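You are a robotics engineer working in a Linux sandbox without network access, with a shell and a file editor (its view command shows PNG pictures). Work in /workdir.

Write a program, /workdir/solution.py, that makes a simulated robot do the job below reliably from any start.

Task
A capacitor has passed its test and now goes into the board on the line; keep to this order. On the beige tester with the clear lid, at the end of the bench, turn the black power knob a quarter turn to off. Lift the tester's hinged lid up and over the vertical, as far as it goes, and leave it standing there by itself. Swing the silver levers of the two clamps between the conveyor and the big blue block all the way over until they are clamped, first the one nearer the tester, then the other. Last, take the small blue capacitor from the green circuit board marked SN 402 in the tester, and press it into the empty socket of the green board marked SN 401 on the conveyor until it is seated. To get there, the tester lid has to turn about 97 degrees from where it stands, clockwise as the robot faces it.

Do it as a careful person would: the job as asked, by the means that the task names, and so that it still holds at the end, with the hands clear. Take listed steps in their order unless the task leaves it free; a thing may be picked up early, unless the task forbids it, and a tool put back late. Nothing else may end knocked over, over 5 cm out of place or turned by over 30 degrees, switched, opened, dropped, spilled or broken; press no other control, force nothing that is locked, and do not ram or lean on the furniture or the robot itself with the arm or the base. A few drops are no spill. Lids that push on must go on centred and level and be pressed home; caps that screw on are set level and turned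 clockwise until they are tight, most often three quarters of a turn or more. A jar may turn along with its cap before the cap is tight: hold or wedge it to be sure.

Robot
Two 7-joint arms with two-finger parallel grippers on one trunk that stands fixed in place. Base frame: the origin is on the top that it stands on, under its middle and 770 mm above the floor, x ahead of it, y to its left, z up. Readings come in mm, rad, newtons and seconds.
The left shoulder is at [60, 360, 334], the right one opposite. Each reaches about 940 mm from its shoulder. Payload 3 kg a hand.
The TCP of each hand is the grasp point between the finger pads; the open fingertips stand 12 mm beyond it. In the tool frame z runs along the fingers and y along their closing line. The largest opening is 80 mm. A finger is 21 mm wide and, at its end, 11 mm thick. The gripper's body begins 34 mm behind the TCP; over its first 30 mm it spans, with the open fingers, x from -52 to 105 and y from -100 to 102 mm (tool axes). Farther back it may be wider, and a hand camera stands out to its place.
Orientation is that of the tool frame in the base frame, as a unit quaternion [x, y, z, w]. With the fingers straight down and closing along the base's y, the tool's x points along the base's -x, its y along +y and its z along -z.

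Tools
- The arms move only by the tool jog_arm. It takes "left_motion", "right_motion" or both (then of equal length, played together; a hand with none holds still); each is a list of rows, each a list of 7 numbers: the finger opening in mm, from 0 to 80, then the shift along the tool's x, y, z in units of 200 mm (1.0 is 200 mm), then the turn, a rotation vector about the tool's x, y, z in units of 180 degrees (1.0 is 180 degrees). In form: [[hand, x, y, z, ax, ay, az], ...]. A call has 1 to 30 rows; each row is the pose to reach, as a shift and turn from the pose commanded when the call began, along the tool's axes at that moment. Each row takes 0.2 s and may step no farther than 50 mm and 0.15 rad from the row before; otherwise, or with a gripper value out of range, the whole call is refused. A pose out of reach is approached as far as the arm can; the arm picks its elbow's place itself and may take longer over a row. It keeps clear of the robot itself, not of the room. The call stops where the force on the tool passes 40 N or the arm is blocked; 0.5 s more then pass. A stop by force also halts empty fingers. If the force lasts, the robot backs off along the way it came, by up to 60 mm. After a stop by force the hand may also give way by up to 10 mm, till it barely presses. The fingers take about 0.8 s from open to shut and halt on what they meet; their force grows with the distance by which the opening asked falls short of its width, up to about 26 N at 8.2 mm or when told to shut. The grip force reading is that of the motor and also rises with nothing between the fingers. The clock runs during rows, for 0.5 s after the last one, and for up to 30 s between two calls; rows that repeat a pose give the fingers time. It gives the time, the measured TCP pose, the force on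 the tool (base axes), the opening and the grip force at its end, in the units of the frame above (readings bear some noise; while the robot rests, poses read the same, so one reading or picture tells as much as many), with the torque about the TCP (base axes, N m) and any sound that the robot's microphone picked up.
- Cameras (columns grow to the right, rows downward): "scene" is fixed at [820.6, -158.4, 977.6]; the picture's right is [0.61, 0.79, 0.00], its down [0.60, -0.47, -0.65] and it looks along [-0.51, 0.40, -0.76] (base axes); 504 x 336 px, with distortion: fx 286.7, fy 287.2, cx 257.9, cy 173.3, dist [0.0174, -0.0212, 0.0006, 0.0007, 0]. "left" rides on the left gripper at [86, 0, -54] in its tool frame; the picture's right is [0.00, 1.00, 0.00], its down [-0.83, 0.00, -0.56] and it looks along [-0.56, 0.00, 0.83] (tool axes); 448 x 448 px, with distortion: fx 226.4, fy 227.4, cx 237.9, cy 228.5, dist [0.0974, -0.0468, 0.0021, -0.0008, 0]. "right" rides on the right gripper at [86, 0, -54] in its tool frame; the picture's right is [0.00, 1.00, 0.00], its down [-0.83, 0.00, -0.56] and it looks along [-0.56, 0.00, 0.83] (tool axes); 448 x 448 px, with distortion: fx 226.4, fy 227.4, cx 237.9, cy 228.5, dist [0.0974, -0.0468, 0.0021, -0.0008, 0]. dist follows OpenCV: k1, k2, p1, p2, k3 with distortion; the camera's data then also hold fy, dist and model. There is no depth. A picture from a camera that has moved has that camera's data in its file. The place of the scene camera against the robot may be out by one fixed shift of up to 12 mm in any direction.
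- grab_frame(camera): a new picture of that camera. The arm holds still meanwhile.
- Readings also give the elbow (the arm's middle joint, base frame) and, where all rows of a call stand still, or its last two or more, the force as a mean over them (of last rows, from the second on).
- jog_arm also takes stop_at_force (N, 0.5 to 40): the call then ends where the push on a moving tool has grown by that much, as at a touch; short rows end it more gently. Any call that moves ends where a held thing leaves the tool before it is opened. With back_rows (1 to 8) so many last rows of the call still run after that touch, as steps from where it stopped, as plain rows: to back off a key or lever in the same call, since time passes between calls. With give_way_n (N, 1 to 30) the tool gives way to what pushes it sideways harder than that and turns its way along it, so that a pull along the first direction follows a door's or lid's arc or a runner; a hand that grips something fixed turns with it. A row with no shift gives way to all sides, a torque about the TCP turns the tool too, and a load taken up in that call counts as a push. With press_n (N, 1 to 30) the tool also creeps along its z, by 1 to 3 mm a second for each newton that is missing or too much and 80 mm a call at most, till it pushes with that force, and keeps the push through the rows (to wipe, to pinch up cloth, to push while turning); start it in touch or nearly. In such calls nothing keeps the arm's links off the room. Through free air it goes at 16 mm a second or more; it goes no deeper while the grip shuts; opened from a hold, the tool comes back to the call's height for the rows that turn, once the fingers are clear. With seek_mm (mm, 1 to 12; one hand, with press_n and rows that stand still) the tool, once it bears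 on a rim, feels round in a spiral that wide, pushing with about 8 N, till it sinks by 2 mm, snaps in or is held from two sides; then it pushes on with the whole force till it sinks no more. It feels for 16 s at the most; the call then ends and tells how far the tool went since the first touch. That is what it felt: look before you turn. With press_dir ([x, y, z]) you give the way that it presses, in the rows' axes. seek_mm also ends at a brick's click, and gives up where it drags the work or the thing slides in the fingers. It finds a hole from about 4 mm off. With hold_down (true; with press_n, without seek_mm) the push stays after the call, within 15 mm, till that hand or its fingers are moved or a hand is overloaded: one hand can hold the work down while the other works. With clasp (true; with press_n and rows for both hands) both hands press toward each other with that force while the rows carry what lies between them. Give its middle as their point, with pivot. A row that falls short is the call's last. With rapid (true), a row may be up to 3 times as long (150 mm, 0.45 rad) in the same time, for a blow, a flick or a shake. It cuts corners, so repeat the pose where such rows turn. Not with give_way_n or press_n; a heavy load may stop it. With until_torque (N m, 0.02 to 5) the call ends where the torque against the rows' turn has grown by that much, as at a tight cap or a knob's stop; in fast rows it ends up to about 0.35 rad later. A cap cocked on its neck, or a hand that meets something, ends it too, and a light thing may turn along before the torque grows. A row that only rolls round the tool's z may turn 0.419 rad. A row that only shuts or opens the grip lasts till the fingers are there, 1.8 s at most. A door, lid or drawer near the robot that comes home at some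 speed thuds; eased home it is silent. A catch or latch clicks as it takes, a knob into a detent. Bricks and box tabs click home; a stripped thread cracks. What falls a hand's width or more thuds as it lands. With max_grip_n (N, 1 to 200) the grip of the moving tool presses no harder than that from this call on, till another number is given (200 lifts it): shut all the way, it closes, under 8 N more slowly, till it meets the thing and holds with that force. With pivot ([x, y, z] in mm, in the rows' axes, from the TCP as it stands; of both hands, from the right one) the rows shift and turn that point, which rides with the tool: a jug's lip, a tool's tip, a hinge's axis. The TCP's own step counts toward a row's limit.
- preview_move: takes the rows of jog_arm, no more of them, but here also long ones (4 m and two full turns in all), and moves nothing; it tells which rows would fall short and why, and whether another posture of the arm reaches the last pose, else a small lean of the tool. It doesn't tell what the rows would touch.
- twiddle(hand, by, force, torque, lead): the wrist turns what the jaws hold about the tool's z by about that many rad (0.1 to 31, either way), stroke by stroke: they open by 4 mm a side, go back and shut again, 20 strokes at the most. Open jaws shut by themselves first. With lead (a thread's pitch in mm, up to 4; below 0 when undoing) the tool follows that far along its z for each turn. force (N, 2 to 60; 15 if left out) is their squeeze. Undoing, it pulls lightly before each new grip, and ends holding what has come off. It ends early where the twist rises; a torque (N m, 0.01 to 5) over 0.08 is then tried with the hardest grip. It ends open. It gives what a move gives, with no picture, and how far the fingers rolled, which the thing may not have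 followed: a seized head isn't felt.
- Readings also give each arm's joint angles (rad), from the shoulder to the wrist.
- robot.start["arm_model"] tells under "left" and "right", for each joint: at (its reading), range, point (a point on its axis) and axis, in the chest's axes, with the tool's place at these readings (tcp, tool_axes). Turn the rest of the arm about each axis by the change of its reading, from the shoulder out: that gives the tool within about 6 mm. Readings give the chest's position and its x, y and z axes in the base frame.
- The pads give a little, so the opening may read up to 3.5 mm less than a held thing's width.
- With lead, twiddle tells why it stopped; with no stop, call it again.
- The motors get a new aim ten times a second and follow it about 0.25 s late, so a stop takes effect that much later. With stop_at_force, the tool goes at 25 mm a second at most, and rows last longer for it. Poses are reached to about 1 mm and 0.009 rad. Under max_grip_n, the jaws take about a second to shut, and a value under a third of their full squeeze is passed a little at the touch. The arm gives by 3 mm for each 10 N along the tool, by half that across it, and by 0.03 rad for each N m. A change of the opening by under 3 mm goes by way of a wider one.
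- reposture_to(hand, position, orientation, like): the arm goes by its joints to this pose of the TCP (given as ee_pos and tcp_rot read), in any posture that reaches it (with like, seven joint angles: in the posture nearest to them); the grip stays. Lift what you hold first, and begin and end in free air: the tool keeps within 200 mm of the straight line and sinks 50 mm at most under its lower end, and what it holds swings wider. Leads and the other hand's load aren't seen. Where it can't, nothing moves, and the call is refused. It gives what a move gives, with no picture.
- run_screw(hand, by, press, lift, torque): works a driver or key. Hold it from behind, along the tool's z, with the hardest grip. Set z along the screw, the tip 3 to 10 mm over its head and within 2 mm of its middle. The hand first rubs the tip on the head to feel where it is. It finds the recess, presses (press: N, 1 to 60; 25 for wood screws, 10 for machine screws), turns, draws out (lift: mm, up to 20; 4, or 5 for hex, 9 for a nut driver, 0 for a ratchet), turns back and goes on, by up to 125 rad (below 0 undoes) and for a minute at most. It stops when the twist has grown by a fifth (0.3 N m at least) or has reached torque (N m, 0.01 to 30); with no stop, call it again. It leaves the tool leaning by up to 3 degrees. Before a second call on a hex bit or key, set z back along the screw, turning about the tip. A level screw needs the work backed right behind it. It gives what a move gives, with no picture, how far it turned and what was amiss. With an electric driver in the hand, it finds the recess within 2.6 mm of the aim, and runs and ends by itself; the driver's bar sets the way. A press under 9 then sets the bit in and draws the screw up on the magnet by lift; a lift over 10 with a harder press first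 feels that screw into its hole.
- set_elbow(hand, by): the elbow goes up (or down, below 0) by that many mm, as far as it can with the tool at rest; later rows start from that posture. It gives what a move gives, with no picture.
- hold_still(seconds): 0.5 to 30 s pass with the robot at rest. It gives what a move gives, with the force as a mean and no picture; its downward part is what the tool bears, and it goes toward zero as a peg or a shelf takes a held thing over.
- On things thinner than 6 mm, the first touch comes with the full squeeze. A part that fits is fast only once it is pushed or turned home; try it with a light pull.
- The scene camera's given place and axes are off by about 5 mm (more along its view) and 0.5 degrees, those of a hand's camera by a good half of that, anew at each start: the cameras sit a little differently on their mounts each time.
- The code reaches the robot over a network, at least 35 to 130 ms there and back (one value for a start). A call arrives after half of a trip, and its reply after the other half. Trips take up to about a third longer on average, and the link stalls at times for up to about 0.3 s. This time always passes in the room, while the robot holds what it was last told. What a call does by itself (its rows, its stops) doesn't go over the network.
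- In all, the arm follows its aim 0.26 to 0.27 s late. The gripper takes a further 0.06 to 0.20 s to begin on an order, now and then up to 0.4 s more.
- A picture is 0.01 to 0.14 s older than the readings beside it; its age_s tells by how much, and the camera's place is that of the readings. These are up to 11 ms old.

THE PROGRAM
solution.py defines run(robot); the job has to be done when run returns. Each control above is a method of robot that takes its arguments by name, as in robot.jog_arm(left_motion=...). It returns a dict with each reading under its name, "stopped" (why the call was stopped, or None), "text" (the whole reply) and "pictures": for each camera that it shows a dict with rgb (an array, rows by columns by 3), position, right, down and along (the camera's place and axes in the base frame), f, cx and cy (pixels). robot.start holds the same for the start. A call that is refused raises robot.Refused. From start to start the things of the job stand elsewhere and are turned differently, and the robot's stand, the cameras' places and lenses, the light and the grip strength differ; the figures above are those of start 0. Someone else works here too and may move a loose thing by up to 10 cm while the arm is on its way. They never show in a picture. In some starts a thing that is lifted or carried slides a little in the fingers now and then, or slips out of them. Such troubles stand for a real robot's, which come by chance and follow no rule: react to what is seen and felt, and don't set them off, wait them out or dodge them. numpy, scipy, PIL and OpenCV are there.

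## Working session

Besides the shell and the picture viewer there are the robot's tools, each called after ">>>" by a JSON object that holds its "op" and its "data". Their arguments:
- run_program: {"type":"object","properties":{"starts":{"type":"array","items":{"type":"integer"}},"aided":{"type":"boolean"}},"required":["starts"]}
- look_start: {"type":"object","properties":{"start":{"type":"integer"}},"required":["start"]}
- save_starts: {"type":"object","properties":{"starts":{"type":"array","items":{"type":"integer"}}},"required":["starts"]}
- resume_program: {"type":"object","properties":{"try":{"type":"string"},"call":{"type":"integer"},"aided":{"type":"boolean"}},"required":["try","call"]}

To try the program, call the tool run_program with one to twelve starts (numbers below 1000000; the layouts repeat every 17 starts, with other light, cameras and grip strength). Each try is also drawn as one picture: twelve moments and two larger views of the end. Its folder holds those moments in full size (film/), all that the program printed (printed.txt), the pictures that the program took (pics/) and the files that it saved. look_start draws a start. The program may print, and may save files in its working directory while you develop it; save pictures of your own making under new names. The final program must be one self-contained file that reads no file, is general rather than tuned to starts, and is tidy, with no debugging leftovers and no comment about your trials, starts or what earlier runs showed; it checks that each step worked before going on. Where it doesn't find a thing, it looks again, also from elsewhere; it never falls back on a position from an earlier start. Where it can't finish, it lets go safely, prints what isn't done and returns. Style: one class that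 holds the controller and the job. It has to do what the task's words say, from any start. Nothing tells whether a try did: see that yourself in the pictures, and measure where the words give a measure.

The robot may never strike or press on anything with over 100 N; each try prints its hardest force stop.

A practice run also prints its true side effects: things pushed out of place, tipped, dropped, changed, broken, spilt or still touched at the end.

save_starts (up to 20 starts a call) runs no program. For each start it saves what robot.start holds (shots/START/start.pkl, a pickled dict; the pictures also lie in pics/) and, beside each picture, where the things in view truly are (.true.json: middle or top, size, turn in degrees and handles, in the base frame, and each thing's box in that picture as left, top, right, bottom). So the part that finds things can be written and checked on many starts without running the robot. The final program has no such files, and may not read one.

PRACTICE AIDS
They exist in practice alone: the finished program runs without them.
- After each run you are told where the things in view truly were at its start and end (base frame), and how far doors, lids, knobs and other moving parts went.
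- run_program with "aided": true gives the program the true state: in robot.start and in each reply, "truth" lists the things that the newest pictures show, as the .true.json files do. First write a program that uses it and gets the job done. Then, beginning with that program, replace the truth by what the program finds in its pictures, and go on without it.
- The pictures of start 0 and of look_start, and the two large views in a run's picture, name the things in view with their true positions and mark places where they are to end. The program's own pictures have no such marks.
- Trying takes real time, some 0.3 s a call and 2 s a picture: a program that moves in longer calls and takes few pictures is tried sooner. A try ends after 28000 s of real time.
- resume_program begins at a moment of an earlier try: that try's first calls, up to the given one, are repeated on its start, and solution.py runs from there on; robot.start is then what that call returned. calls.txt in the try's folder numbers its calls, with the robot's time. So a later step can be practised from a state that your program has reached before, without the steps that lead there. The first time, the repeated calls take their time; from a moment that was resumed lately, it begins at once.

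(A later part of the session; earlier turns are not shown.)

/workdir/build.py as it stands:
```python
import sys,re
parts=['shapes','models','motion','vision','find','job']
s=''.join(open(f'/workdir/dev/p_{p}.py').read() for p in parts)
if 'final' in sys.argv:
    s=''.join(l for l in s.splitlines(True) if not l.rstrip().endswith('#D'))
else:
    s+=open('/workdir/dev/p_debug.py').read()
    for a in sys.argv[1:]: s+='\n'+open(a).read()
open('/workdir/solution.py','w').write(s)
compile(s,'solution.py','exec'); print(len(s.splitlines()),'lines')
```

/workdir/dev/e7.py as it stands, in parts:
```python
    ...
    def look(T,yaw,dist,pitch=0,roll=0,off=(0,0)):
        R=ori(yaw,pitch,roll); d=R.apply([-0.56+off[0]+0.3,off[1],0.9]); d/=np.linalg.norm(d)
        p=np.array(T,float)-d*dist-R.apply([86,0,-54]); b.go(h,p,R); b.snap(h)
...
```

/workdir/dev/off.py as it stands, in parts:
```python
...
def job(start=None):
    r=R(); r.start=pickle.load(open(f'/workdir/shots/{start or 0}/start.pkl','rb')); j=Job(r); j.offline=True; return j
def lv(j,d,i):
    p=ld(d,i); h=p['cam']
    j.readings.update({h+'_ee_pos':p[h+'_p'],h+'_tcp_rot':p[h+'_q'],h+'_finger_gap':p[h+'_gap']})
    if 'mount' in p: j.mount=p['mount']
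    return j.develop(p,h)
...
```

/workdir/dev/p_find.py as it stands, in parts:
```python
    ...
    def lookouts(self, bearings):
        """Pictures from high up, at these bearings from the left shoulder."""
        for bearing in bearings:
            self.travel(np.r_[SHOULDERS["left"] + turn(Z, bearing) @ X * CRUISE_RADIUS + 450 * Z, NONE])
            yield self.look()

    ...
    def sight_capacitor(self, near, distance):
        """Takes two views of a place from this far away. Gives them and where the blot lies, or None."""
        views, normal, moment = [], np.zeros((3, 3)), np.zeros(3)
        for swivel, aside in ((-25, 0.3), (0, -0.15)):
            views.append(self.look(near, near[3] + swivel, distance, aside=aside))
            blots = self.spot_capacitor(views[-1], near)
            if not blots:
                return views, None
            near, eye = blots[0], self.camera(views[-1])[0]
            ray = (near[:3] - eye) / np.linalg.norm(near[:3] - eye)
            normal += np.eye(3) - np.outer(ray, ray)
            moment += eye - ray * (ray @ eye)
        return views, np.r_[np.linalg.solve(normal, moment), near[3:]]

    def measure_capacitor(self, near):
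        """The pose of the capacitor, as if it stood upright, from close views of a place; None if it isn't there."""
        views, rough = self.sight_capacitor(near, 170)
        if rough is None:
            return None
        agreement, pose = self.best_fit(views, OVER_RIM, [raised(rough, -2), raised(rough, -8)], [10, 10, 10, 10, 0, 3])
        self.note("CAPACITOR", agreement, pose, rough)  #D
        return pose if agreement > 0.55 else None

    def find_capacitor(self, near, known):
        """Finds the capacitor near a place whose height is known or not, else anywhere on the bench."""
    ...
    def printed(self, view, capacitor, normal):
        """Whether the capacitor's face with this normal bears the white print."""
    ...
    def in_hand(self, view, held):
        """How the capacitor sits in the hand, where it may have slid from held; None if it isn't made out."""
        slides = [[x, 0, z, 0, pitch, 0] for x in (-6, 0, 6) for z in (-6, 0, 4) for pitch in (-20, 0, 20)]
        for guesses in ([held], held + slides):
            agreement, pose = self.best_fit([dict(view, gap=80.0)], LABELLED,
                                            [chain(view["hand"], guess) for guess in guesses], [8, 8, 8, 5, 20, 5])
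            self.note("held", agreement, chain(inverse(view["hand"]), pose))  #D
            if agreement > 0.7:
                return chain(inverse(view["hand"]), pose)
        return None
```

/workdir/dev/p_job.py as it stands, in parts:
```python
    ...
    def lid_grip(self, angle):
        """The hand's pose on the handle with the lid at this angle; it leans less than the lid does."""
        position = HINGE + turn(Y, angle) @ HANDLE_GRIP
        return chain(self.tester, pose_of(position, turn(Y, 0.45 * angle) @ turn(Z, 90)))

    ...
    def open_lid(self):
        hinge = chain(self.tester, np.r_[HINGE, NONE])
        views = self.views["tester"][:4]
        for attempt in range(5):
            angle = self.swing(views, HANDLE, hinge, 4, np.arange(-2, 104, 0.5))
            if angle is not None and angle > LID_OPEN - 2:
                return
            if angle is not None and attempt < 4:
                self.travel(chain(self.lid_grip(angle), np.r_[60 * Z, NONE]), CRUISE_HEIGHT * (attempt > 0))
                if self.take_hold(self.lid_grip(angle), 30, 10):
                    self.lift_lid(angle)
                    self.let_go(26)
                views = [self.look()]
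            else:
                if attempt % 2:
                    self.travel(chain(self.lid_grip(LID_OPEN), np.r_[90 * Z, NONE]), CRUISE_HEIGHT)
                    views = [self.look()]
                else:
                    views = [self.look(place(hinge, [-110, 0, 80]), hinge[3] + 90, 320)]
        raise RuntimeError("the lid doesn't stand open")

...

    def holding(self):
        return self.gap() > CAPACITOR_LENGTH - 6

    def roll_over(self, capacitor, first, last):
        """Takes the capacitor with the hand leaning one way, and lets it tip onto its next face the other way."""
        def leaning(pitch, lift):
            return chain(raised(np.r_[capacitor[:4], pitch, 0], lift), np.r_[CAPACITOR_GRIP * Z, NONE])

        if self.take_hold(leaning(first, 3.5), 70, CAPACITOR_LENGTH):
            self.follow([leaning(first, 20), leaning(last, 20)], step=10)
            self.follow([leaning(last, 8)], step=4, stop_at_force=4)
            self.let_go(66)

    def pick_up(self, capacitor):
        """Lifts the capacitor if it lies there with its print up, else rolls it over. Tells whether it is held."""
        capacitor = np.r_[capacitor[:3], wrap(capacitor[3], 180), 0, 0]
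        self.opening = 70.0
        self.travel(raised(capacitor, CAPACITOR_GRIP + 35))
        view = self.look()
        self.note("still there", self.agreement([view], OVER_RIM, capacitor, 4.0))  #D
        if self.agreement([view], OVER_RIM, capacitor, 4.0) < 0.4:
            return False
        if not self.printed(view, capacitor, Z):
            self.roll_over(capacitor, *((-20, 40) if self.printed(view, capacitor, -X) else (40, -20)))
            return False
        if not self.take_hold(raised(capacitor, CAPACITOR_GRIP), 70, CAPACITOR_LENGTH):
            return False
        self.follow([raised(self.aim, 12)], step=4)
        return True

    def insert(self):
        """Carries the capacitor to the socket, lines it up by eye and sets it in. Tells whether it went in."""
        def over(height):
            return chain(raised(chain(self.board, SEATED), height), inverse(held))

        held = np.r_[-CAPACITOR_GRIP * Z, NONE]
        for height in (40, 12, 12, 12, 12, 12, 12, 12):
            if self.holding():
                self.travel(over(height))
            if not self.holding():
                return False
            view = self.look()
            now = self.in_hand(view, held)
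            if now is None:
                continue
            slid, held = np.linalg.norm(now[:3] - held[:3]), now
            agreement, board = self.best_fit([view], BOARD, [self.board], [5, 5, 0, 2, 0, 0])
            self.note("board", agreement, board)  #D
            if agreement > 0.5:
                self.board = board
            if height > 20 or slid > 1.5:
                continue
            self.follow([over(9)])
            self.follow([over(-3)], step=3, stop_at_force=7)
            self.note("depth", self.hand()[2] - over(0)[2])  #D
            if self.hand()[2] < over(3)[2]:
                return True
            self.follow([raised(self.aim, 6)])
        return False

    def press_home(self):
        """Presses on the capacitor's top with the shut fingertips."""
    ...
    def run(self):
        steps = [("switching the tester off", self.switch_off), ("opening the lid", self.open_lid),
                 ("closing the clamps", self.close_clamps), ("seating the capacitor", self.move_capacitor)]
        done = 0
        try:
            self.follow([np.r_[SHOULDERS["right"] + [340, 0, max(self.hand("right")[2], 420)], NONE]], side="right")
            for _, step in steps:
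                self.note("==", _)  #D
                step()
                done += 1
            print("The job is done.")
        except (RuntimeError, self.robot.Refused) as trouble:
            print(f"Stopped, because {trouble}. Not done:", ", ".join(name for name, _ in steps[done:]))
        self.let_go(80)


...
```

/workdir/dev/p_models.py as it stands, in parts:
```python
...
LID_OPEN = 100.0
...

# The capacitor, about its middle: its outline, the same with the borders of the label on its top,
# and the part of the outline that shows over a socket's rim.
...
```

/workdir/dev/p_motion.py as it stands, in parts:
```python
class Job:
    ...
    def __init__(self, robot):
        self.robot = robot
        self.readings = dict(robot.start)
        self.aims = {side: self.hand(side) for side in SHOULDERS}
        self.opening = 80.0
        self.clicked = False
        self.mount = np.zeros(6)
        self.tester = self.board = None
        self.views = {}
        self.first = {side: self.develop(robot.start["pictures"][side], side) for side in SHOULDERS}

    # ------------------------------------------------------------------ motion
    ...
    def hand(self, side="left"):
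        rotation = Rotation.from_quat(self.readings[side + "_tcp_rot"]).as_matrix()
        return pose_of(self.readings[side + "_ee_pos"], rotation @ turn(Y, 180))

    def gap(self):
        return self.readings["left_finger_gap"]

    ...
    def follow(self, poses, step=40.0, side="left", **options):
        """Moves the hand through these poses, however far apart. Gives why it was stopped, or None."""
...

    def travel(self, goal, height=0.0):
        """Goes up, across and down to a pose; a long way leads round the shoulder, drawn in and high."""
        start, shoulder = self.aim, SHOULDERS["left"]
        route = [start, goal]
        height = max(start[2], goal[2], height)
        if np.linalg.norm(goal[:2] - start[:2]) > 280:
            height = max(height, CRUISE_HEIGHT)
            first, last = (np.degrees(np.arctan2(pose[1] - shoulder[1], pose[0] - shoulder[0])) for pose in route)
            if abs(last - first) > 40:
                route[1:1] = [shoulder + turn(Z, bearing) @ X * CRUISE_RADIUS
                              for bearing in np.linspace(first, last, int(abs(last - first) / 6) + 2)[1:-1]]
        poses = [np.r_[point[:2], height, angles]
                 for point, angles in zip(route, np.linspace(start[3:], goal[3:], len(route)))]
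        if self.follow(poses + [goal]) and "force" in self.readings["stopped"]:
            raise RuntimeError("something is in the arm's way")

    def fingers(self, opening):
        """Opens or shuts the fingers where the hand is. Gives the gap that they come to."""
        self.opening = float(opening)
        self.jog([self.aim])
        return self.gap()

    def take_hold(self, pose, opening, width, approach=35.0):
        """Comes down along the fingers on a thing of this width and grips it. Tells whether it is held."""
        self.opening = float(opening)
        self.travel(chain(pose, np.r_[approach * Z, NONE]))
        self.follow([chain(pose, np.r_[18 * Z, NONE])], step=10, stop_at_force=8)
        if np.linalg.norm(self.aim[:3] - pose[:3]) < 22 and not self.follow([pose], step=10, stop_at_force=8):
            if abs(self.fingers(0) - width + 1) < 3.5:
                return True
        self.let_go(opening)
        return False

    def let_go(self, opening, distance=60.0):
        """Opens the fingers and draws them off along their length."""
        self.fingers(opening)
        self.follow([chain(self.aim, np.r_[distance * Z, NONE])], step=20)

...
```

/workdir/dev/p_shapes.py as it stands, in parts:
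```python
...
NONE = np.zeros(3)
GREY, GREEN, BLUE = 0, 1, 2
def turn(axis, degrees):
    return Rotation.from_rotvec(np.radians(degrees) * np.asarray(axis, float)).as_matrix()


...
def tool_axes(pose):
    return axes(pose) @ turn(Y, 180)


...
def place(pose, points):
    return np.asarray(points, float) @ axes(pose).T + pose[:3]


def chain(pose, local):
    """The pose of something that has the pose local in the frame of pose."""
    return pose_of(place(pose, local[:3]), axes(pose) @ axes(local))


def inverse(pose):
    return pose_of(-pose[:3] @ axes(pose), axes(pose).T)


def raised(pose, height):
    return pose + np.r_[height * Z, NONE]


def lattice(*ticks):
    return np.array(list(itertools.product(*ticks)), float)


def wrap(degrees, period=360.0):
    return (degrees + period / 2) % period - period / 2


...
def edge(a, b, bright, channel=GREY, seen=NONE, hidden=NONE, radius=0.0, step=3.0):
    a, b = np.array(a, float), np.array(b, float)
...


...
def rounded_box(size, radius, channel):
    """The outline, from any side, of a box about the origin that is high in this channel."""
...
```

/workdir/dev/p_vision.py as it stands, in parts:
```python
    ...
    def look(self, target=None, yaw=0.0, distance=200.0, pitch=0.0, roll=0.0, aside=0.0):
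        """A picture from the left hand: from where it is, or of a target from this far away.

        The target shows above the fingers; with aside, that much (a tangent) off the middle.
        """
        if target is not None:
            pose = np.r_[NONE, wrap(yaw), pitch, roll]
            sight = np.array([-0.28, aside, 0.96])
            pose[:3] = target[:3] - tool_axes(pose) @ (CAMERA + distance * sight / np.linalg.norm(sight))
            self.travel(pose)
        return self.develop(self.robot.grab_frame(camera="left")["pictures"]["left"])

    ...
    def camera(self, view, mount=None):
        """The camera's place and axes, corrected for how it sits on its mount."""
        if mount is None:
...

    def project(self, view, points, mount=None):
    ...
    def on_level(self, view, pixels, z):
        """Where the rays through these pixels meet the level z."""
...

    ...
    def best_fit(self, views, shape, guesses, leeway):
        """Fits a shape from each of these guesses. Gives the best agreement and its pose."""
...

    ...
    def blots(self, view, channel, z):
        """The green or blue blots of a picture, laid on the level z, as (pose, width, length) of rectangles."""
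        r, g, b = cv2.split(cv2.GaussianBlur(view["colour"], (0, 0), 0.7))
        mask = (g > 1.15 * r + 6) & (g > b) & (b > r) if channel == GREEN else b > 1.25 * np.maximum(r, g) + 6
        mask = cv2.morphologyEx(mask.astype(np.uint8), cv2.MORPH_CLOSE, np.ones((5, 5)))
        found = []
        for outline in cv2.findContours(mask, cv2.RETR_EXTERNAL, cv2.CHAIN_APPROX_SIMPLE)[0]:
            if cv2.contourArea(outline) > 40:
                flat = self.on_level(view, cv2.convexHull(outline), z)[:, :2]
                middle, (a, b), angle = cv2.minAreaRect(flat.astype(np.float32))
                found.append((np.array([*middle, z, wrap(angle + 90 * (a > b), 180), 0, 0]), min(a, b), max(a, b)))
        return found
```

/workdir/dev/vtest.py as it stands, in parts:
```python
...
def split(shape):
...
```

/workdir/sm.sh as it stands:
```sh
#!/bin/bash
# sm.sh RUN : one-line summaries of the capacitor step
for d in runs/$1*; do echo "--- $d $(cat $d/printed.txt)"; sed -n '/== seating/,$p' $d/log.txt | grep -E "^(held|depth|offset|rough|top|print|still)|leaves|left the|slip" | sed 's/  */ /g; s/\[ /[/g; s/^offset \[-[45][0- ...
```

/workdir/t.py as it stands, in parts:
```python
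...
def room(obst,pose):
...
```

```bash
cd /workdir; python3 build.py; cat t.py; ls runs/015_start21 shots v; ./sm.sh 015; cat start0/pics/000_scene.json | head -50
```

```text
847 lines
exec(open('/workdir/dev/p_shapes.py').read()); exec(open('/workdir/dev/p_models.py').read().split('class Job')[0])
import sys
def mk(dx,dy):
    tester=np.array([45+dx,800+dy,60,0,0,0.]); board=np.array([574+dx,74+dy,157,0,0,0.])
    return [(np.zeros(6),BENCH_BOXES),(tester,TESTER_BOXES),(chain(tester,np.r_[HINGE,0,100,0]),LID_BOXES),(board,LINE_BOXES)]
def room(obst,pose):
    pts=place(pose,HAND); r=np.linalg.norm((place(pose,WRIST)-SHOULDERS['left'])[:2])-WRIST_REACH
    for R,t,boxes in obst:
        l=(pts-t)@R
        for lo,hi in boxes: r=min(r,np.maximum(lo-l,l-hi).max(1).min())
    return r
for dx,dy in ((-50,0),(0,0),(-50,-50)):
    ob=[(axes(p),p[:3],np.array(b,float)) for p,b in mk(dx,dy)]
    print(dx,dy,'   rows x, columns y from 760 down to 280 by 30')
    for x in range(400+dx-10,0,-30):
        row=''
        for y in range(760,270,-30):
            on=-45<x-45-dx<262 and -220<y-800-dy<39
            z=72 if on else 10; n=0
            b=np.degrees(np.arctan2(y-360,x-60))
            tab={}
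            for yaw in range(-165,180,15):
                tab[yaw]=abs(yaw-b)<=150 and any(room(ob,chain(np.array([x,y,z+3,yaw,p,0.]),CAPACITOR_GRIP))>0 for p in (0,15,30,45,-10,-20))
            for c in range(0,180,15):
                n+=any(tab.get(int(wrap(c+o+f)),False) for o in (0,15,-15,90,75,105,60,120) for f in (0,180))
            row+=f'{n:3d}' if n else '  .'
            row+='t' if on else ' '
        print(f'{x:4d}',row)
runs/015_start21:
calls.txt
film.png
log.txt
printed.txt
shot00.pkl
shot01.pkl
shot02.pkl
shot03.pkl
shot04.pkl
shot05.pkl
shot06.pkl
shot07.pkl
shot08.pkl
shot09.pkl
shot10.pkl
shot11.pkl
shot12.pkl
shot13.pkl
shot14.pkl
shot15.pkl
shot16.pkl
shot17.pkl
shot18.pkl
shot19.pkl
shot20.pkl
shot21.pkl
shot22.pkl
shot23.pkl
solution.py

shots:
0
1
10
11
12
13
14
15
16
2
3
4
5
6
7
8
9

v:
a.png
b.png
c.png
m_left0.png
m_left1.png
m_right0.png
m_right1.png
m_scene0.png
m_scene1.png
s.png
s1.png
s2.png
--- runs/015_start21 Stopped, because something is in the arm's way. Not done: seating the capacitor
pick;still there 1.0;print 0.35; t=180.4 l 24 [303.4 611. 329.7 2.2 0.5 0. ] e [-105.7 225.7;rough [168.58 649.5 60. 69.25 0. 0. ] [169.77 646.81 81.47 7;
--- runs/015_start22 The job is done.
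pick;still there 1.0;print 0.31;held 0.72 [0.41 0.57 -9.51 0.81 -0. 0.32];held 0.88 [0.22 0.36 -9.61 0.37 0.55 -0.06];depth 0.7;top 0.11;offset [0.53 -0.3 -0.49 -0.05 -0.1 -0.06];
--- runs/015_start23 The job is done.
pick;still there 1.0;print 0.36;held 0.77 [0.83 -0.83 -10.56 0.17 0.76 0.7 ];held 0.98 [0.45 -0.55 -10.69 -0.14 1.5 0.52];depth -0.31;top -0.43;offset [0.35 -2.01 -0.95 -0.15 -0.19 -0.65];
--- runs/015_start24 The job is done.
pick;still there 1.0;print 0.35;held 0.87 [1.51 0.97 -8.51 0.68 -8.21 -0.64];held 0.92 [1.73 0.52 -8.53 0.45 -8.72 -0.69];depth 5.82;held 0.98 [0.64 0.73 -8.12 -0.29 -12.32 -0.73];depth 3.55;held 0.82 [1.96 0.96 -8.84 0.82 -13.63 -0.36];held 0.82 [1.94 0.64 -8.61 0.53 -13.64 -0.33];depth 2.09;top 0.01;offset [-0.98 -1.77 -0.53 0.15 0.01 0.21];
--- runs/015_start25 The job is done.
pick;still there 1.0;print 0.37;held 0.86 [0.76 0.03 -9.45 0.22 -8.23 -0.78];held 0.82 [0.48 -0.12 -9.46 -1.17 -8.35 -1.84];depth 1.13;top -0.65;offset [1.81 -0.43 0.34 1.17 -0.15 2.36];
--- runs/015_start26 The job is done.
pick;still there 1.0;print 0.39;held 0.79 [0.92 -0.31 -13.18 -0.09 -0.04 0.28];held 0.89 [1.01 -0.51 -13.41 -0.17 0.38 -0.01];depth -0.22;top -0.71;offset [-0.66 -0.29 -0.29 0.08 -0.06 0.1 ];
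--- runs/015_start27 The job is done.
pick;still there 1.0;print 0.37;held 0.82 [1.92 0.64 -10.6 0.15 0.84 -0.85];held 0.93 [1.94 0.41 -10.78 0.08 1.25 -0.99];depth 0.2;top -0.18;offset [-0.08 0.26 -0.52 -0.34 -0.04 -1.2 ];
--- runs/015_start29 The job is done.
pick;still there 1.0;print 0.41;held 0.83 [0.85 0.59 -10.59 0.26 0.58 -0.36];held 0.88 [1.01 0.03 -10.49 0.42 0.56 -0.17];depth 5.91;held 0.88 [0.79 0.44 -10.42 0.48 0.56 -0.14];depth -0.02;top 0.19;offset [-1.81 -1.29 -0.7 0.18 -0.01 0.16];
--- runs/015_start30 The job is done.
pick;still there 1.0;print 0.3;held 0.77 [0.1 1.3 -10.04 0.03 -0.03 -0.18];held 0.88 [-0.01 1.14 -10.11 -0.17 0.31 -0.35];depth 0.38;top -0.22;offset [0.1 0.03 0.25 0.21 0.07 0.8 ];
--- runs/015_start31 The job is done.
pick;still there 1.0;print 0.39;held 0.82 [0.91 -0.42 -9.25 0.11 -8.18 -0.23];held 0.92 [0.27 -0.56 -8.96 0.54 -8.84 0.14];depth 3.29;held 0.72 [1.87 -0.17 -9.5 -0.62 -10.72 -1.48];held 0.7 [0.92 -0.28 -9.51 1.98 -8.19 0.9 ];held 0.83 [4.2 0.75 -11.37 1.31 -9.83 0.82];held 0.77 [3.05 -0.65 -10.5 0.71 -10.29 0.23];held 0.72 [1.13 -0.26 -9.69 1.6 -8.01 0.56];held 0.74 [1.15 0.22 -9.45 2.21 -8.91 1. ];depth 7.66;held 0.91 [1.29 -0.64 -9.42 -0.51 -8.42 -0.37];depth 0.68;top -0.12;offset [0.22 0. -0.33 0.82 0.05 0.63];
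{"position": [820.6, -158.4, 977.6], "right": [0.6136, 0.7896, 0.0], "down": [0.5997, -0.466, -0.6505], "along": [-0.5137, 0.3991, -0.7595], "f": 286.7, "cx": 257.9, "cy": 173.3, "fy": 287.2, "dist": [0.0174, -0.0212, 0.0006, 0.0007, 0], "model": "radial", "age_s": 0.018}
```

View /workdir/runs/015_start21/film.png

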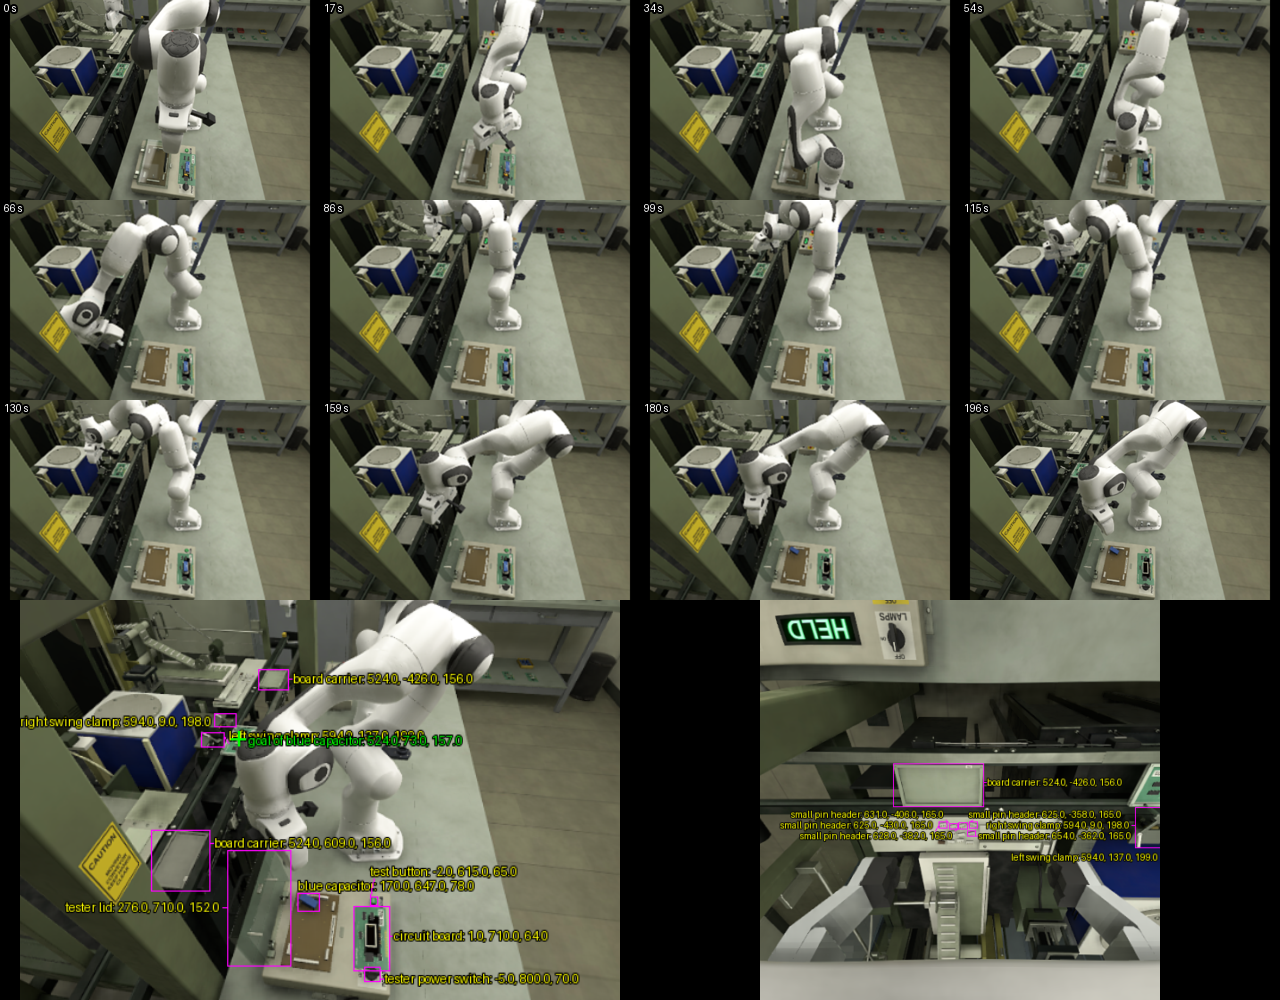

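```bash
cd /workdir; cat dev/e9.py; cat sheet.py; grep -n "shot\|BOARD\|CLAMPS\|TESTER" runs/015_start22/log.txt | cut -c1-120 | head -50; python3 sheet.py runs/015_start22 1.0 1 7 8 9 10 11 12 13
```

```text
def run(robot):
    j = Job(robot)
    j.follow([np.r_[SHOULDERS["right"] + [340, 0, 420], NONE]], side="right")
    j.travel(np.r_[380, 360, 330, NONE])
    f = open('reach.txt', 'w')
    def preview(poses):
        start = j.aim; back = tool_axes(start).T
        rows = [[70.0, *(back @ (p[:3] - start[:3]) / 200).tolist(), *(Rotation.from_matrix(back @ tool_axes(p)).as_rotvec() / np.pi).tolist()] for p in poses]
        try: r = robot.preview_move(left_motion=rows)
        except robot.Refused as e: return 'REFUSED ' + str(e)
        return repr({k: v for k, v in r.items() if k != 'text'})[:200] + ' ## ' + r['text'].replace('\n', ' ')
    for yaw in (0, 85, -85, 150):
        for z in (20, 260, 300):
            for lean in ((0, 15, 30) if z == 20 else (0,)):
                for r in (150, 180, 210, 240, 270):
                    p = pose_of([60 + r, 360, z], turn(Y, lean) @ turn(Z, yaw))
                    print(yaw, z, lean, r, preview([np.r_[380, 360, 330, p[3:]], np.r_[p[:2], 330, p[3:]], p]), file=f, flush=True)
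import pickle,cv2,numpy as np,sys,glob
d=sys.argv[1]; ids=[int(a) for a in sys.argv[3:]]; k=float(sys.argv[2])
ims=[]
for i in ids:
    f=glob.glob(f'{d}/**/shot{i:02d}.pkl',recursive=True)[0]
    p=pickle.load(open(f,'rb')); im=np.zeros((448,504 if p['cam']=='scene' else 448,3),np.uint8); a=p['rgb'][:,:,::-1]; im[:a.shape[0],:a.shape[1]]=a
    im=cv2.resize(im,(int(448*k),int(448*k)),interpolation=cv2.INTER_CUBIC); cv2.putText(im,str(i),(5,25),0,0.8,(0,0,255),2); ims.append(im)
c=3 if k<1.3 else 2
c=min(c,len(ims))
while len(ims)%c: ims.append(ims[0]*0)
cv2.imwrite('v/s.png',np.vstack([np.hstack(ims[i:i+c]) for i in range(0,len(ims),c)]))
1:shot 0
2:shot 1
7:shot 2
9:shot 3
11:shot 4
13:shot 5
14:TESTER [ 45.72 750.38  61.08  -0.06   0.     0.  ] [ 2.22  1.2  -7.41  0.05 -0.22  0.22] 0.89
30:shot 6
46:shot 7
52:shot 8
55:shot 9
58:shot 10
60:shot 11
62:shot 12
64:shot 13
65:BOARD [574.77  23.98 156.59  -0.08   0.1   -0.06] [ 2.17  0.96 -6.81  0.04 -0.24  0.24] 0.92
68:shot 14
70:shot 15
71:CLAMPS [667.37  76.86 198.43   0.07   0.     0.  ] 0.93
84:shot 16
98:shot 17
103:shot 18
105:shot 19
109:shot 20
119:shot 21
123:shot 22
138:shot 23
140:shot 24
```

View /workdir/v/s.png

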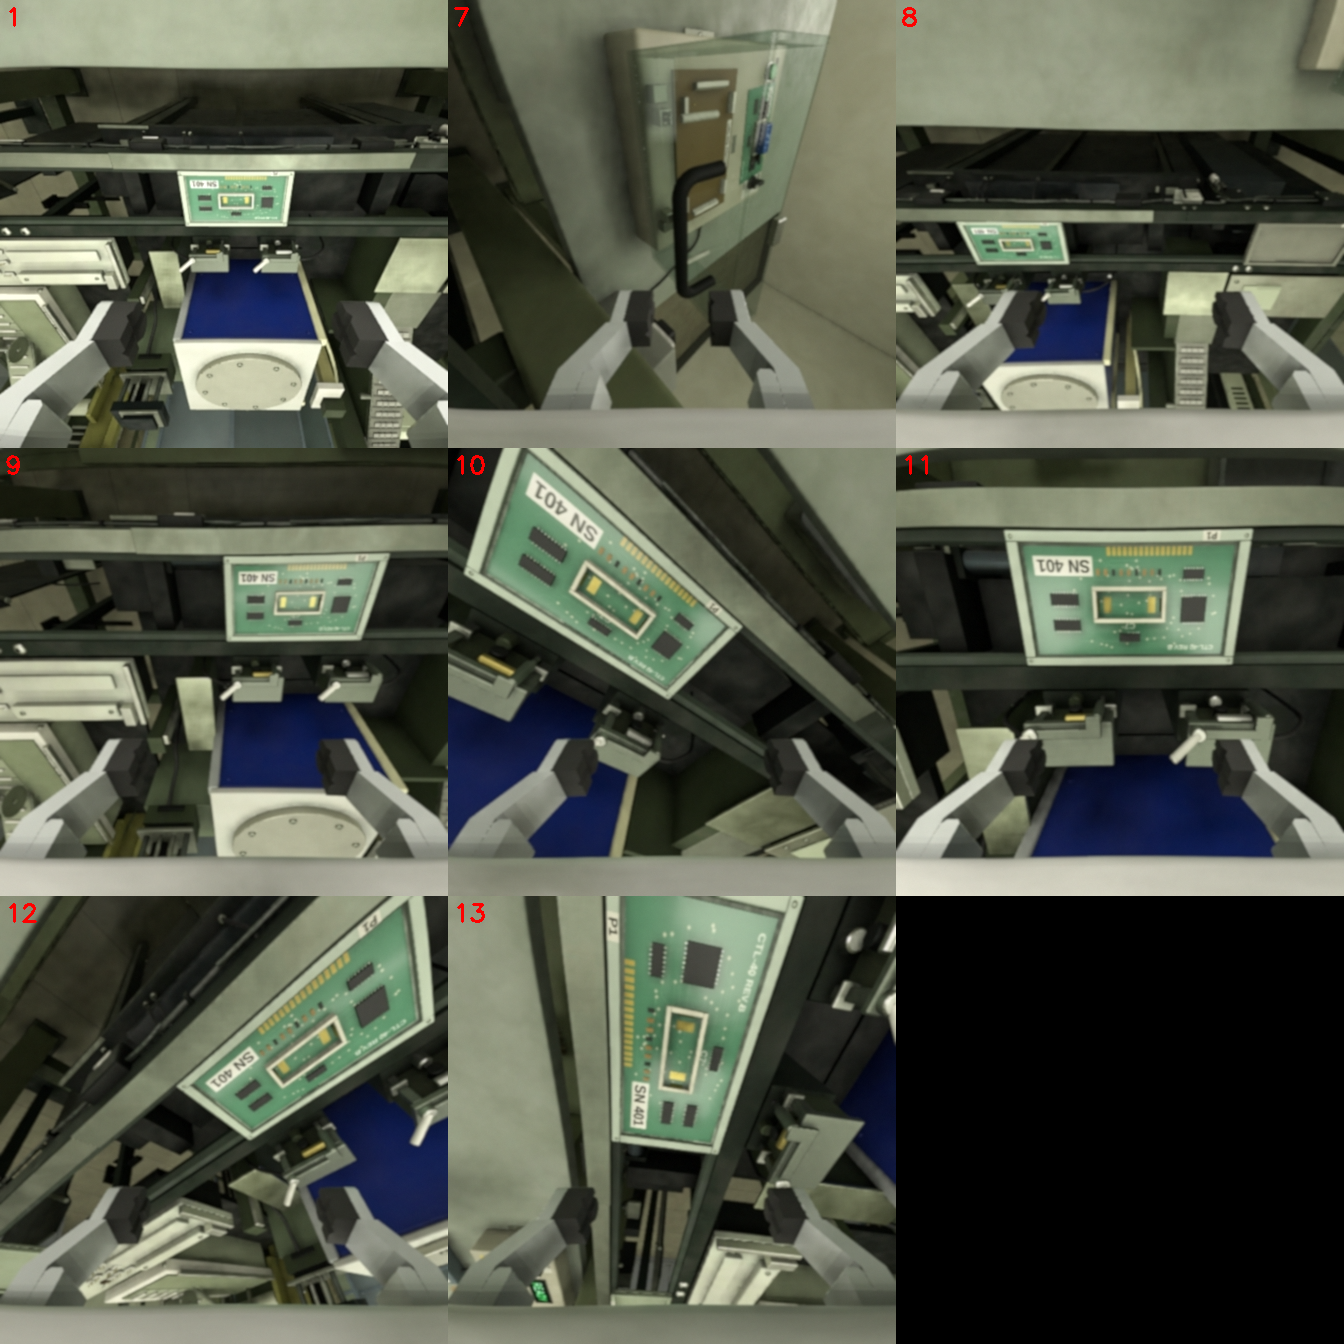

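```bash
cd /workdir; cat > /tmp/a.py <<'E'
exec(open('/workdir/dev/off.py').read())
j=job(0)
def tri(obs):
    A=np.zeros((3,3));b=np.zeros(3)
    for i,px in obs:
        v=lv(j,'015_start22',i); e=j.camera(v)[0]; r=j.on_level(v,[px],0)[0]-e; r/=np.linalg.norm(r)
        A+=np.eye(3)-np.outer(r,r); b+=e-r*(r@e)
    return np.linalg.solve(A,b)
print(tri([(1,(175,341)),(9,(211,339)),(8,(1108-896-122,362))]))
print(tri([(1,(175,341)),(9,(211,339))]), tri([(1,(326,343)),(8,(1109-896,362))]))
import os
for d in sorted(glob.glob('runs/015*'))+sorted(glob.glob('runs/014*')):
    n=len(glob.glob(d+'/shot*.pkl')); out=[]
    for i in range(n):
        v=lv(j,d[5:],i)
        for p,w,l in j.blots(v,BLUE,72):
            if 12<w<60 and 25<l<100:
                px=j.project(v,p[:3]).astype(int); c=v['colour'][np.clip(px[1],0,447),np.clip(px[0],0,447)]
                if np.linalg.norm(p[:2]-[20,690])>100 and v['gap']>60 or 0: out.append(f"{i}:{p[:2].round().astype(int)}{w:.0f}x{l:.0f} {c.round().astype(int)}")
    print(d,' '.join(out)[:500])
E
python3 /tmp/a.py
```

```text
[ 873.92 -101.51  221.98]
[810.39 -89.66 258.24] [823.73 193.64 254.63]
runs/015_start21 21:[169 648]24x52 [ 82  99 170] 22:[169 650]30x53 [ 48  75 150] 23:[173 649]28x54 [ 49  72 140]
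runs/015_start22 8:[789 -17]42x43 [ 6  8 32] 23:[615  38]41x85 [165 171 218] 24:[605   4]36x84 [155 162 208]
runs/015_start23 23:[564  87]41x86 [181 183 226] 24:[553  51]36x85 [183 186 229]
runs/015_start24 27:[564  88]42x86 [213 215 265] 28:[553  52]38x86 [149 159 212]
runs/015_start25 22:[566  90]42x86 [171 172 214] 23:[556  54]37x84 [144 150 195]
runs/015_start26 23:[564  89]42x86 [191 195 247] 24:[553  55]38x84 [152 162 213]
runs/015_start27 23:[614  89]42x86 [165 169 208] 24:[603  54]37x84 [144 149 194]
runs/015_start29 24:[610  90]40x85 [192 193 236] 25:[600  55]37x83 [164 169 211]
runs/015_start30 23:[565  94]42x87 [175 177 218] 24:[553  54]37x86 [166 169 212]
runs/015_start31 28:[563  41]42x87 [163 163 203] 29:[552   4]39x85 [ 73  83 117]
runs/014_start18 23:[565  92]42x88 [206 207 262] 24:[553  55]37x86 [210 213 269]
runs/014_start19 24:[616  89]43x86 [155 158 203] 25:[602  57]38x85 [160 163 209]
runs/014_start20 23:[563  96]42x87 [202 203 257] 24:[551  56]38x85 [213 213 264]
runs/014_start22 8:[789 -16]41x45 [ 3  7 27]
runs/014_start28 24:[564  41]42x87 [219 220 271] 25:[551   4]38x86 [188 195 256]
runs/014_start33 23:[564  46]44x87 [ 93 105 159] 24:[553   6]38x86 [172 176 224] 29:[564  45]41x87 [189 187 235] 30:[553   7]37x85 [143 149 193]
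```

```bash
cd /workdir; mkdir -p bak; cp -r dev bak/dev_015; cat > /tmp/ed.py <<'E'
def sub(f, *pairs):
    p=f'/workdir/dev/p_{f}.py'; s=open(p).read()
    for a,b in zip(pairs[::2],pairs[1::2]):
        assert s.count(a)==1,(f,s.count(a),a)
        s=s.replace(a,b)
    open(p,'w').write(s)
def between(f,a,b,new):
    p=f'/workdir/dev/p_{f}.py'; s=open(p).read()
    i=s.index(a); k=s.index(b,i) if b else len(s)
    open(p,'w').write(s[:i]+new+s[k:])
E
cp /tmp/ed.py dev/ed.py; cat > /tmp/b.py <<'E'
exec(open('/workdir/dev/ed.py').read())
sub('shapes','''def lattice(*ticks):
    return np.array(list(itertools.product(*ticks)), float)
''','''def backed(pose, distance):
    return chain(pose, np.r_[distance * Z, NONE])


def filled(low, high):
    """Points that fill the box between two corners."""
    return np.array(list(itertools.product(*(np.linspace(a, b, (b - a) // 12 + 2) for a, b in zip(low, high)))))
''')
between('models','# The capacitor, about its middle',None,'''# The capacitor, about its middle: its outline, the same with the gleam along its top's rounded edges,
# and the part of the outline that shows over a socket's rim.
CAPACITOR_LENGTH = 50.0
OUTLINE = rounded_box((19, CAPACITOR_LENGTH, 22), 1.5, BLUE)
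GLEAMING = np.vstack([OUTLINE, *(edge((9.5 * s, -20, 9.55), (9.5 * s, 20, 9.55), Z - s * X, seen=s * X, step=1.5)
                                 for s in (-1, 1))])
OVER_RIM = OUTLINE[OUTLINE[:, 2] > -5]
CAPACITOR_GRIP = 10.5
SEATED = np.array([0.0, 0, 11, 0, 0, 0])

# Ways to lay the capacitor out on the bench: the hand's yaw against it, its pitch on taking it and on letting go.
ROLLS_ON = [(0, 40, -20), (180, -20, 40)]
ROLLS_BACK = [(0, -20, 40), (180, 40, -20)]
FETCHES = [(swivel + flip, pitch, pitch) for swivel in (0, 90, 15, -15, 60, 120) for pitch in (0, 15, -15, 30, 45)
           for flip in (0, 180)]

# What the hand keeps clear of, as boxes between two corners with a margin round them: the bench, the tester
# with its knob and button, the lid, and the conveyor with the clamps and the blue block.
BENCH_BOXES = [((-2000, -2000, -100), (2000, 2000, 0))]
TESTER_BOXES = [((-50, -225, -60), (267, 44, 2)), ((-23, -23, 0), (23, 23, 25)), ((-12, -200, 0), (18, -170, 12))]
LID_BOXES = [((-175, -125, -20), (15, 125, 85))]
LINE_BOXES = [((x, -1500, -300), (600, 1500, z)) for x, z in ((-100, 3), (45, 46), (85, 68), (225, 110))]

# The robot. The hand is its two open fingers, its body, its camera and the wrist.
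SHOULDERS = {"left": np.array([60.0, 360, 334]), "right": np.array([60.0, -360, 334])}
HAND = np.vstack([filled(*box) for box in (
    ((-11, -48, -12), (11, -35, 34)), ((-11, 35, -12), (11, 48, 34)), ((-45, -102, 34), (52, 102, 125)),
    ((-105, -55, 34), (0, 55, 90)), ((-60, -60, 125), (60, 60, 270)))])
WRIST = 200 * Z
LEAST_REACH = 268.0
CAMERA = np.array([86.0, 0, -54])
MOUNT_LEEWAY = np.array([4, 4, 4, 0.3, 0.3, 0.3])
FINGER_WIDTH = 21.0
FINGERTIP = 12.0
CRUISE_HEIGHT = 300.0
CRUISE_RADIUS = 235.0
BARE_BENCH = -60.0, 340.0      # its bearing and distance from the left shoulder


def bearing_of(pose):
    x, y = pose[:2] - SHOULDERS["left"][:2]
    return np.degrees(np.arctan2(y, x))


def at_bearing(bearing, distance, height):
    return np.r_[(SHOULDERS["left"] + turn(Z, bearing) @ X * distance)[:2], height]


def handy(pose):
    """A pose set level and turned by half turns, so that the hand comes at it with ease."""
    half = bearing_of(pose) / 2
    return np.r_[pose[:3], wrap(pose[3] - half, 180) + half, 0, 0]
''')
sub('motion','''        self.views = {}
''','''        self.views = {}
        self.obstacles = []
''')
between('motion','    def travel(','    def fingers(','''    def room(self, pose):
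        """How far the hand at a pose stays off the obstacles, and its wrist outside the arm's least reach."""
        gaps = [np.linalg.norm(place(pose, WRIST) - SHOULDERS["left"]) - LEAST_REACH]
        for frame, boxes in self.obstacles:
            points = place(chain(inverse(frame), pose), HAND)
            gaps += [np.maximum(low - points, points - high).max(1).min() for low, high in boxes]
        return min(gaps)

    def travel(self, goal, height=0.0):
        """Goes up, across and down to a pose; a long way leads round the shoulder, over the bench."""
        start = self.aim
        height = max(start[2], goal[2], height, CRUISE_HEIGHT * (np.linalg.norm(goal[:2] - start[:2]) > 280))
        route = np.linspace(start, goal, 9)
        first, last = bearing_of(start), bearing_of(goal)
        if abs(last - first) > 40 and height >= CRUISE_HEIGHT:
            route[1:-1, :3] = [at_bearing(bearing, CRUISE_RADIUS, height) for bearing in np.linspace(first, last, 9)[1:-1]]
        route[:, 2] = height
        while route[0, 2] < CRUISE_HEIGHT and min(map(self.room, route)) < 0:
            route[:, 2] += 20
        if self.follow([*route, goal]) and "force" in self.readings["stopped"]:
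            raise RuntimeError("something is in the arm's way")

''')
sub('motion','''    def take_hold(self, pose, opening, width, approach=35.0):''','''    def take_hold(self, pose, opening, width, leeway=3.5):''',
'''        self.travel(chain(pose, np.r_[approach * Z, NONE]))
        self.follow([chain(pose, np.r_[18 * Z, NONE])], step=10, stop_at_force=8)''','''        self.travel(backed(pose, 35))
        self.follow([backed(pose, 18)], step=10, stop_at_force=8)''',
'width + 1) < 3.5:','width + 1) < leeway:',
'[chain(self.aim, np.r_[distance * Z, NONE])]','[backed(self.aim, distance)]')
sub('vision','''        """A picture from the left hand: from where it is, or of a target from this far away.
''','''        """A picture from the left hand: from where it is, or of a target from this far away or where there is room.
''','''            sight = np.array([-0.28, aside, 0.96])
            pose[:3] = target[:3] - tool_axes(pose) @ (CAMERA + distance * sight / np.linalg.norm(sight))
''','''            sight = tool_axes(pose) @ [-0.28, aside, 0.96] / np.hypot(1, aside)
            pose[:3] = target[:3] - tool_axes(pose) @ CAMERA - distance * sight
            while self.room(pose) < 5:
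                pose[:3] -= 10 * sight
                self.note("farther", self.room(pose))  #D
''','''        mask = (g > 1.15 * r + 6) & (g > b) & (b > r) if channel == GREEN else b > 1.25 * np.maximum(r, g) + 6
''','''        if channel == GREEN:
            mask = (g > 1.15 * r + 6) & (g > b) & (b > r)
        else:
            mask = (b > 1.25 * np.maximum(r, g) + 6) & (g > 0.38 * b)
''')
sub('find','''np.r_[SHOULDERS["left"] + turn(Z, bearing) @ X * CRUISE_RADIUS + 450 * Z, NONE]''','''np.r_[at_bearing(bearing, 350, 450), NONE]''',
'''self.look(near, near[3] + swivel, distance, aside=aside)''','''self.look(near, yaw + swivel, distance, aside=aside)''',
'''        views, normal, moment = [], np.zeros((3, 3)), np.zeros(3)
''','''        views, normal, moment, yaw = [], np.zeros((3, 3)), np.zeros(3), handy(near)[3]
''',
'''"""The pose of the capacitor, as if it stood upright, from close views of a place; None if it isn't there."""''',
'''"""The pose of the capacitor, as if it lay print up, from close views of a place; None if it isn't there."""''',
'''        return pose if agreement > 0.55 else None

    def find_cap''','''        return pose if agreement > 0.55 else rough

    def find_cap''')
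between('find','        slides = [[x, 0, z','            self.note("held"','''        seats = [raised(held, dz) for dz in (0, -2.5, 2.5)]
        slides = [held + [x, 0, z, 0, pitch, 0] for x in (-6, 0, 6) for z in (-6, 0, 4) for pitch in (-20, 0, 20)]
        for guesses in (seats, slides):
            agreement, pose = self.best_fit([dict(view, gap=80.0)], GLEAMING,
                                            [chain(view["hand"], guess) for guess in guesses], [8, 8, 8, 5, 20, 5])
''')
sub('job','chain(self.lid_grip(angle), np.r_[60 * Z, NONE])','backed(self.lid_grip(angle), 60)','chain(self.lid_grip(LID_OPEN), np.r_[90 * Z, NONE])','backed(self.lid_grip(LID_OPEN), 90)',
'np.r_[SHOULDERS["right"] + [340, 0, max(self.hand("right")[2], 420)], NONE]','np.r_[SHOULDERS["right"][:2] + [340, 0], max(self.hand("right")[2], 420), NONE]')
E
python3 /tmp/b.py; python3 build.py; cat > /tmp/c.py <<'E'
exec(open('/workdir/dev/off.py').read())
import re
j=job(0)
for d in sorted(glob.glob('runs/015*'))+sorted(glob.glob('runs/014*')):
    L=open(d+'/log.txt').read().splitlines(); print(d); held=np.r_[-CAPACITOR_GRIP*Z,NONE]
    for k,l in enumerate(L):
        if l.startswith('held') and L[k-1].startswith('shot'):
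            v=lv(j,d[5:],int(L[k-1].split()[1])); r=j.in_hand(v,held)
            if r is not None: held=r
E
python3 /tmp/c.py
```

```text
899 lines
runs/015_start21
runs/015_start22
held 0.86 [ 0.42  0.57 -9.58  0.6  -1.12 -0.11]
held 1.0 [ 0.22  0.36 -9.66  0.25 -0.93 -0.33]
runs/015_start23
held 0.88 [  0.78  -0.82 -10.54   0.11  -0.65   0.27]
held 0.98 [  0.39  -0.55 -10.7   -0.21  -0.39   0.3 ]
runs/015_start24
held 0.93 [ 1.33  0.94 -8.11  0.43 -0.24 -0.78]
held 1.0 [ 1.64  0.51 -8.21  0.19 -0.73 -0.81]
held 1.0 [ 1.05  0.73 -8.16 -0.06 -4.36 -0.5 ]
held 0.77 [ 0.7   0.83 -8.16  0.63 -4.03 -0.18]
held 0.77 [ 0.74  0.72 -7.95  0.55 -4.13 -0.08]
runs/015_start25
held 0.88 [ 0.8   0.02 -9.18 -0.08 -0.39 -0.95]
held 0.89 [ 0.52 -0.1  -9.11 -0.51 -0.77 -0.99]
runs/015_start26
held 0.83 [  0.86  -0.3  -13.18  -0.09  -1.33  -0.21]
held 0.97 [  0.94  -0.49 -13.41   0.1   -0.94  -0.13]
runs/015_start27
held 0.92 [  1.94   0.64 -10.65   0.18  -0.13  -0.99]
held 1.0 [  1.95   0.41 -10.82   0.13   0.29  -1.05]
runs/015_start29
held 0.95 [  0.8    0.6  -10.56   0.49  -0.45  -0.69]
held 1.0 [  1.01   0.03 -10.5    0.44  -0.41  -0.43]
held 1.0 [  0.78   0.43 -10.43   0.45  -0.37  -0.41]
runs/015_start30
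held 0.85 [  0.09   1.31 -10.1   -0.02  -0.79  -0.64]
held 0.93 [  0.01   1.14 -10.17  -0.15  -0.27  -0.75]
runs/015_start31
held 0.88 [ 0.84 -0.41 -8.88  0.44 -0.41  0.14]
held 0.98 [ 0.72 -0.53 -9.    0.36 -0.99  0.02]
held 0.77 [ 0.79 -0.16 -9.02  0.79 -0.92  0.15]
held 0.77 [ 0.83 -0.33 -9.25  0.94 -0.06  0.27]
held 0.76 [ 1.31 -0.2  -9.37  0.79 -1.1   0.2 ]
held 0.77 [ 1.13 -0.25 -9.46  0.77  0.05  0.01]
held 0.79 [ 1.01  0.13 -9.16  1.19 -0.65  0.38]
held 0.99 [ 1.14 -0.64 -9.06  0.35 -0.3   0.13]
runs/014_start18
held 0.85 [ 0.44  1.3  -9.81  0.55 -0.72 -0.48]
held 0.87 [ 0.5   1.12 -9.61  0.38 -0.44 -0.61]
runs/014_start19
held 0.87 [  1.33   0.95 -12.67   4.87  -0.29  -0.73]
held 0.92 [  1.26   0.88 -12.68   4.77   0.15  -0.96]
runs/014_start20
held 0.88 [  0.84   0.53 -10.8   -0.28   0.05  -0.23]
held 1.0 [  0.65   0.89 -10.54  -0.14  -0.1   -0.04]
runs/014_start22
runs/014_start28
held 0.9 [-0.07  0.44 -8.98  0.35 -0.33 -0.57]
held 1.0 [-0.24  0.24 -9.15  0.42  0.21 -0.86]
held 1.0 [ 0.07  0.42 -9.19  0.41 -0.04 -0.65]
runs/014_start33
held 0.88 [ -0.54   1.05 -10.44   0.55  -0.35  -0.6 ]
held 1.0 [ -0.78   0.95 -10.65   0.74  -0.27  -0.71]
held 0.89 [  0.58   0.52 -10.89   0.51  -0.42  -4.57]
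held 1.0 [  0.62   0.49 -11.12   0.74   0.08  -4.28]
```

```bash
cd /workdir; cat > /tmp/b.py <<'E'
exec(open('/workdir/dev/ed.py').read())
sub('find','for guesses in (seats, slides):','for guesses, least in ((seats, 0.82), (seats + slides, 0.7)):','''            if agreement > 0.7:
                return chain(inverse(view''','''            if agreement > least:
                return chain(inverse(view''')
between('job','    def holding(self):','    def insert(self):','''    def holding(self):
        """Whether the capacitor is held by its ends."""
        return self.gap() > CAPACITOR_LENGTH - 6

    def lay_out(self, capacitor, ways, skip):
        """Lays the capacitor on the bare bench in one of the ways that have room. Tells whether it was taken."""
        grips = [(backed(np.r_[capacitor[:3] + 3 * Z, wrap(capacitor[3] + swivel), first, 0], CAPACITOR_GRIP), last)
                 for swivel, first, last in ways]
        grips = [(grip, last) for grip, last in grips
                 if abs(grip[3] - bearing_of(grip)) < 150 and min(self.room(grip), self.room(backed(grip, 35))) > 0]
        if not grips:
            raise RuntimeError("the capacitor lies where the hand can't get at it")
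        grip, last = grips[skip % len(grips)]
        self.note("lay out", len(grips), grip, last)  #D
        if not self.take_hold(grip, 70, 35, 22):
            return False
        bearing, distance = BARE_BENCH
        spot = np.r_[at_bearing(bearing, distance, 14), bearing + 90 * (not self.holding()), last, 0]
        if not self.follow([raised(grip, 30)], step=8):
            self.travel(raised(spot, 40))
        if self.gap() > 12:
            self.follow([spot], step=4, stop_at_force=4)
        return True

    def bring_on(self, capacitor, misses):
        """Sets the capacitor in if it lies free with its print up, else lays it out anew. Tells whether it was taken."""
        grip, ways = raised(capacitor, CAPACITOR_GRIP), FETCHES
        if misses > 1:
            ways = ROLLS_ON + FETCHES
        elif self.room(grip) > 0:
            self.opening = 70.0
            self.travel(raised(grip, 35))
            view = self.look()
            self.note("still there", self.agreement([view], OVER_RIM, capacitor, 4.0))  #D
            if self.agreement([view], OVER_RIM, capacitor, 4.0) < 0.4:
                return False
            if self.printed(view, capacitor, Z):
                if not self.take_hold(grip, 70, CAPACITOR_LENGTH):
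                    return False
                self.follow([raised(grip, 12)], step=4)
                if self.insert():
                    self.let_go(66, 30)
                    self.press_home()
                return True
            ways = (ROLLS_BACK if self.printed(view, capacitor, -X) else ROLLS_ON) + FETCHES
        return self.lay_out(capacitor, ways, misses if ways is FETCHES else max(misses - 2, 0))

''')
E
echo
```

```text
(no output)
```

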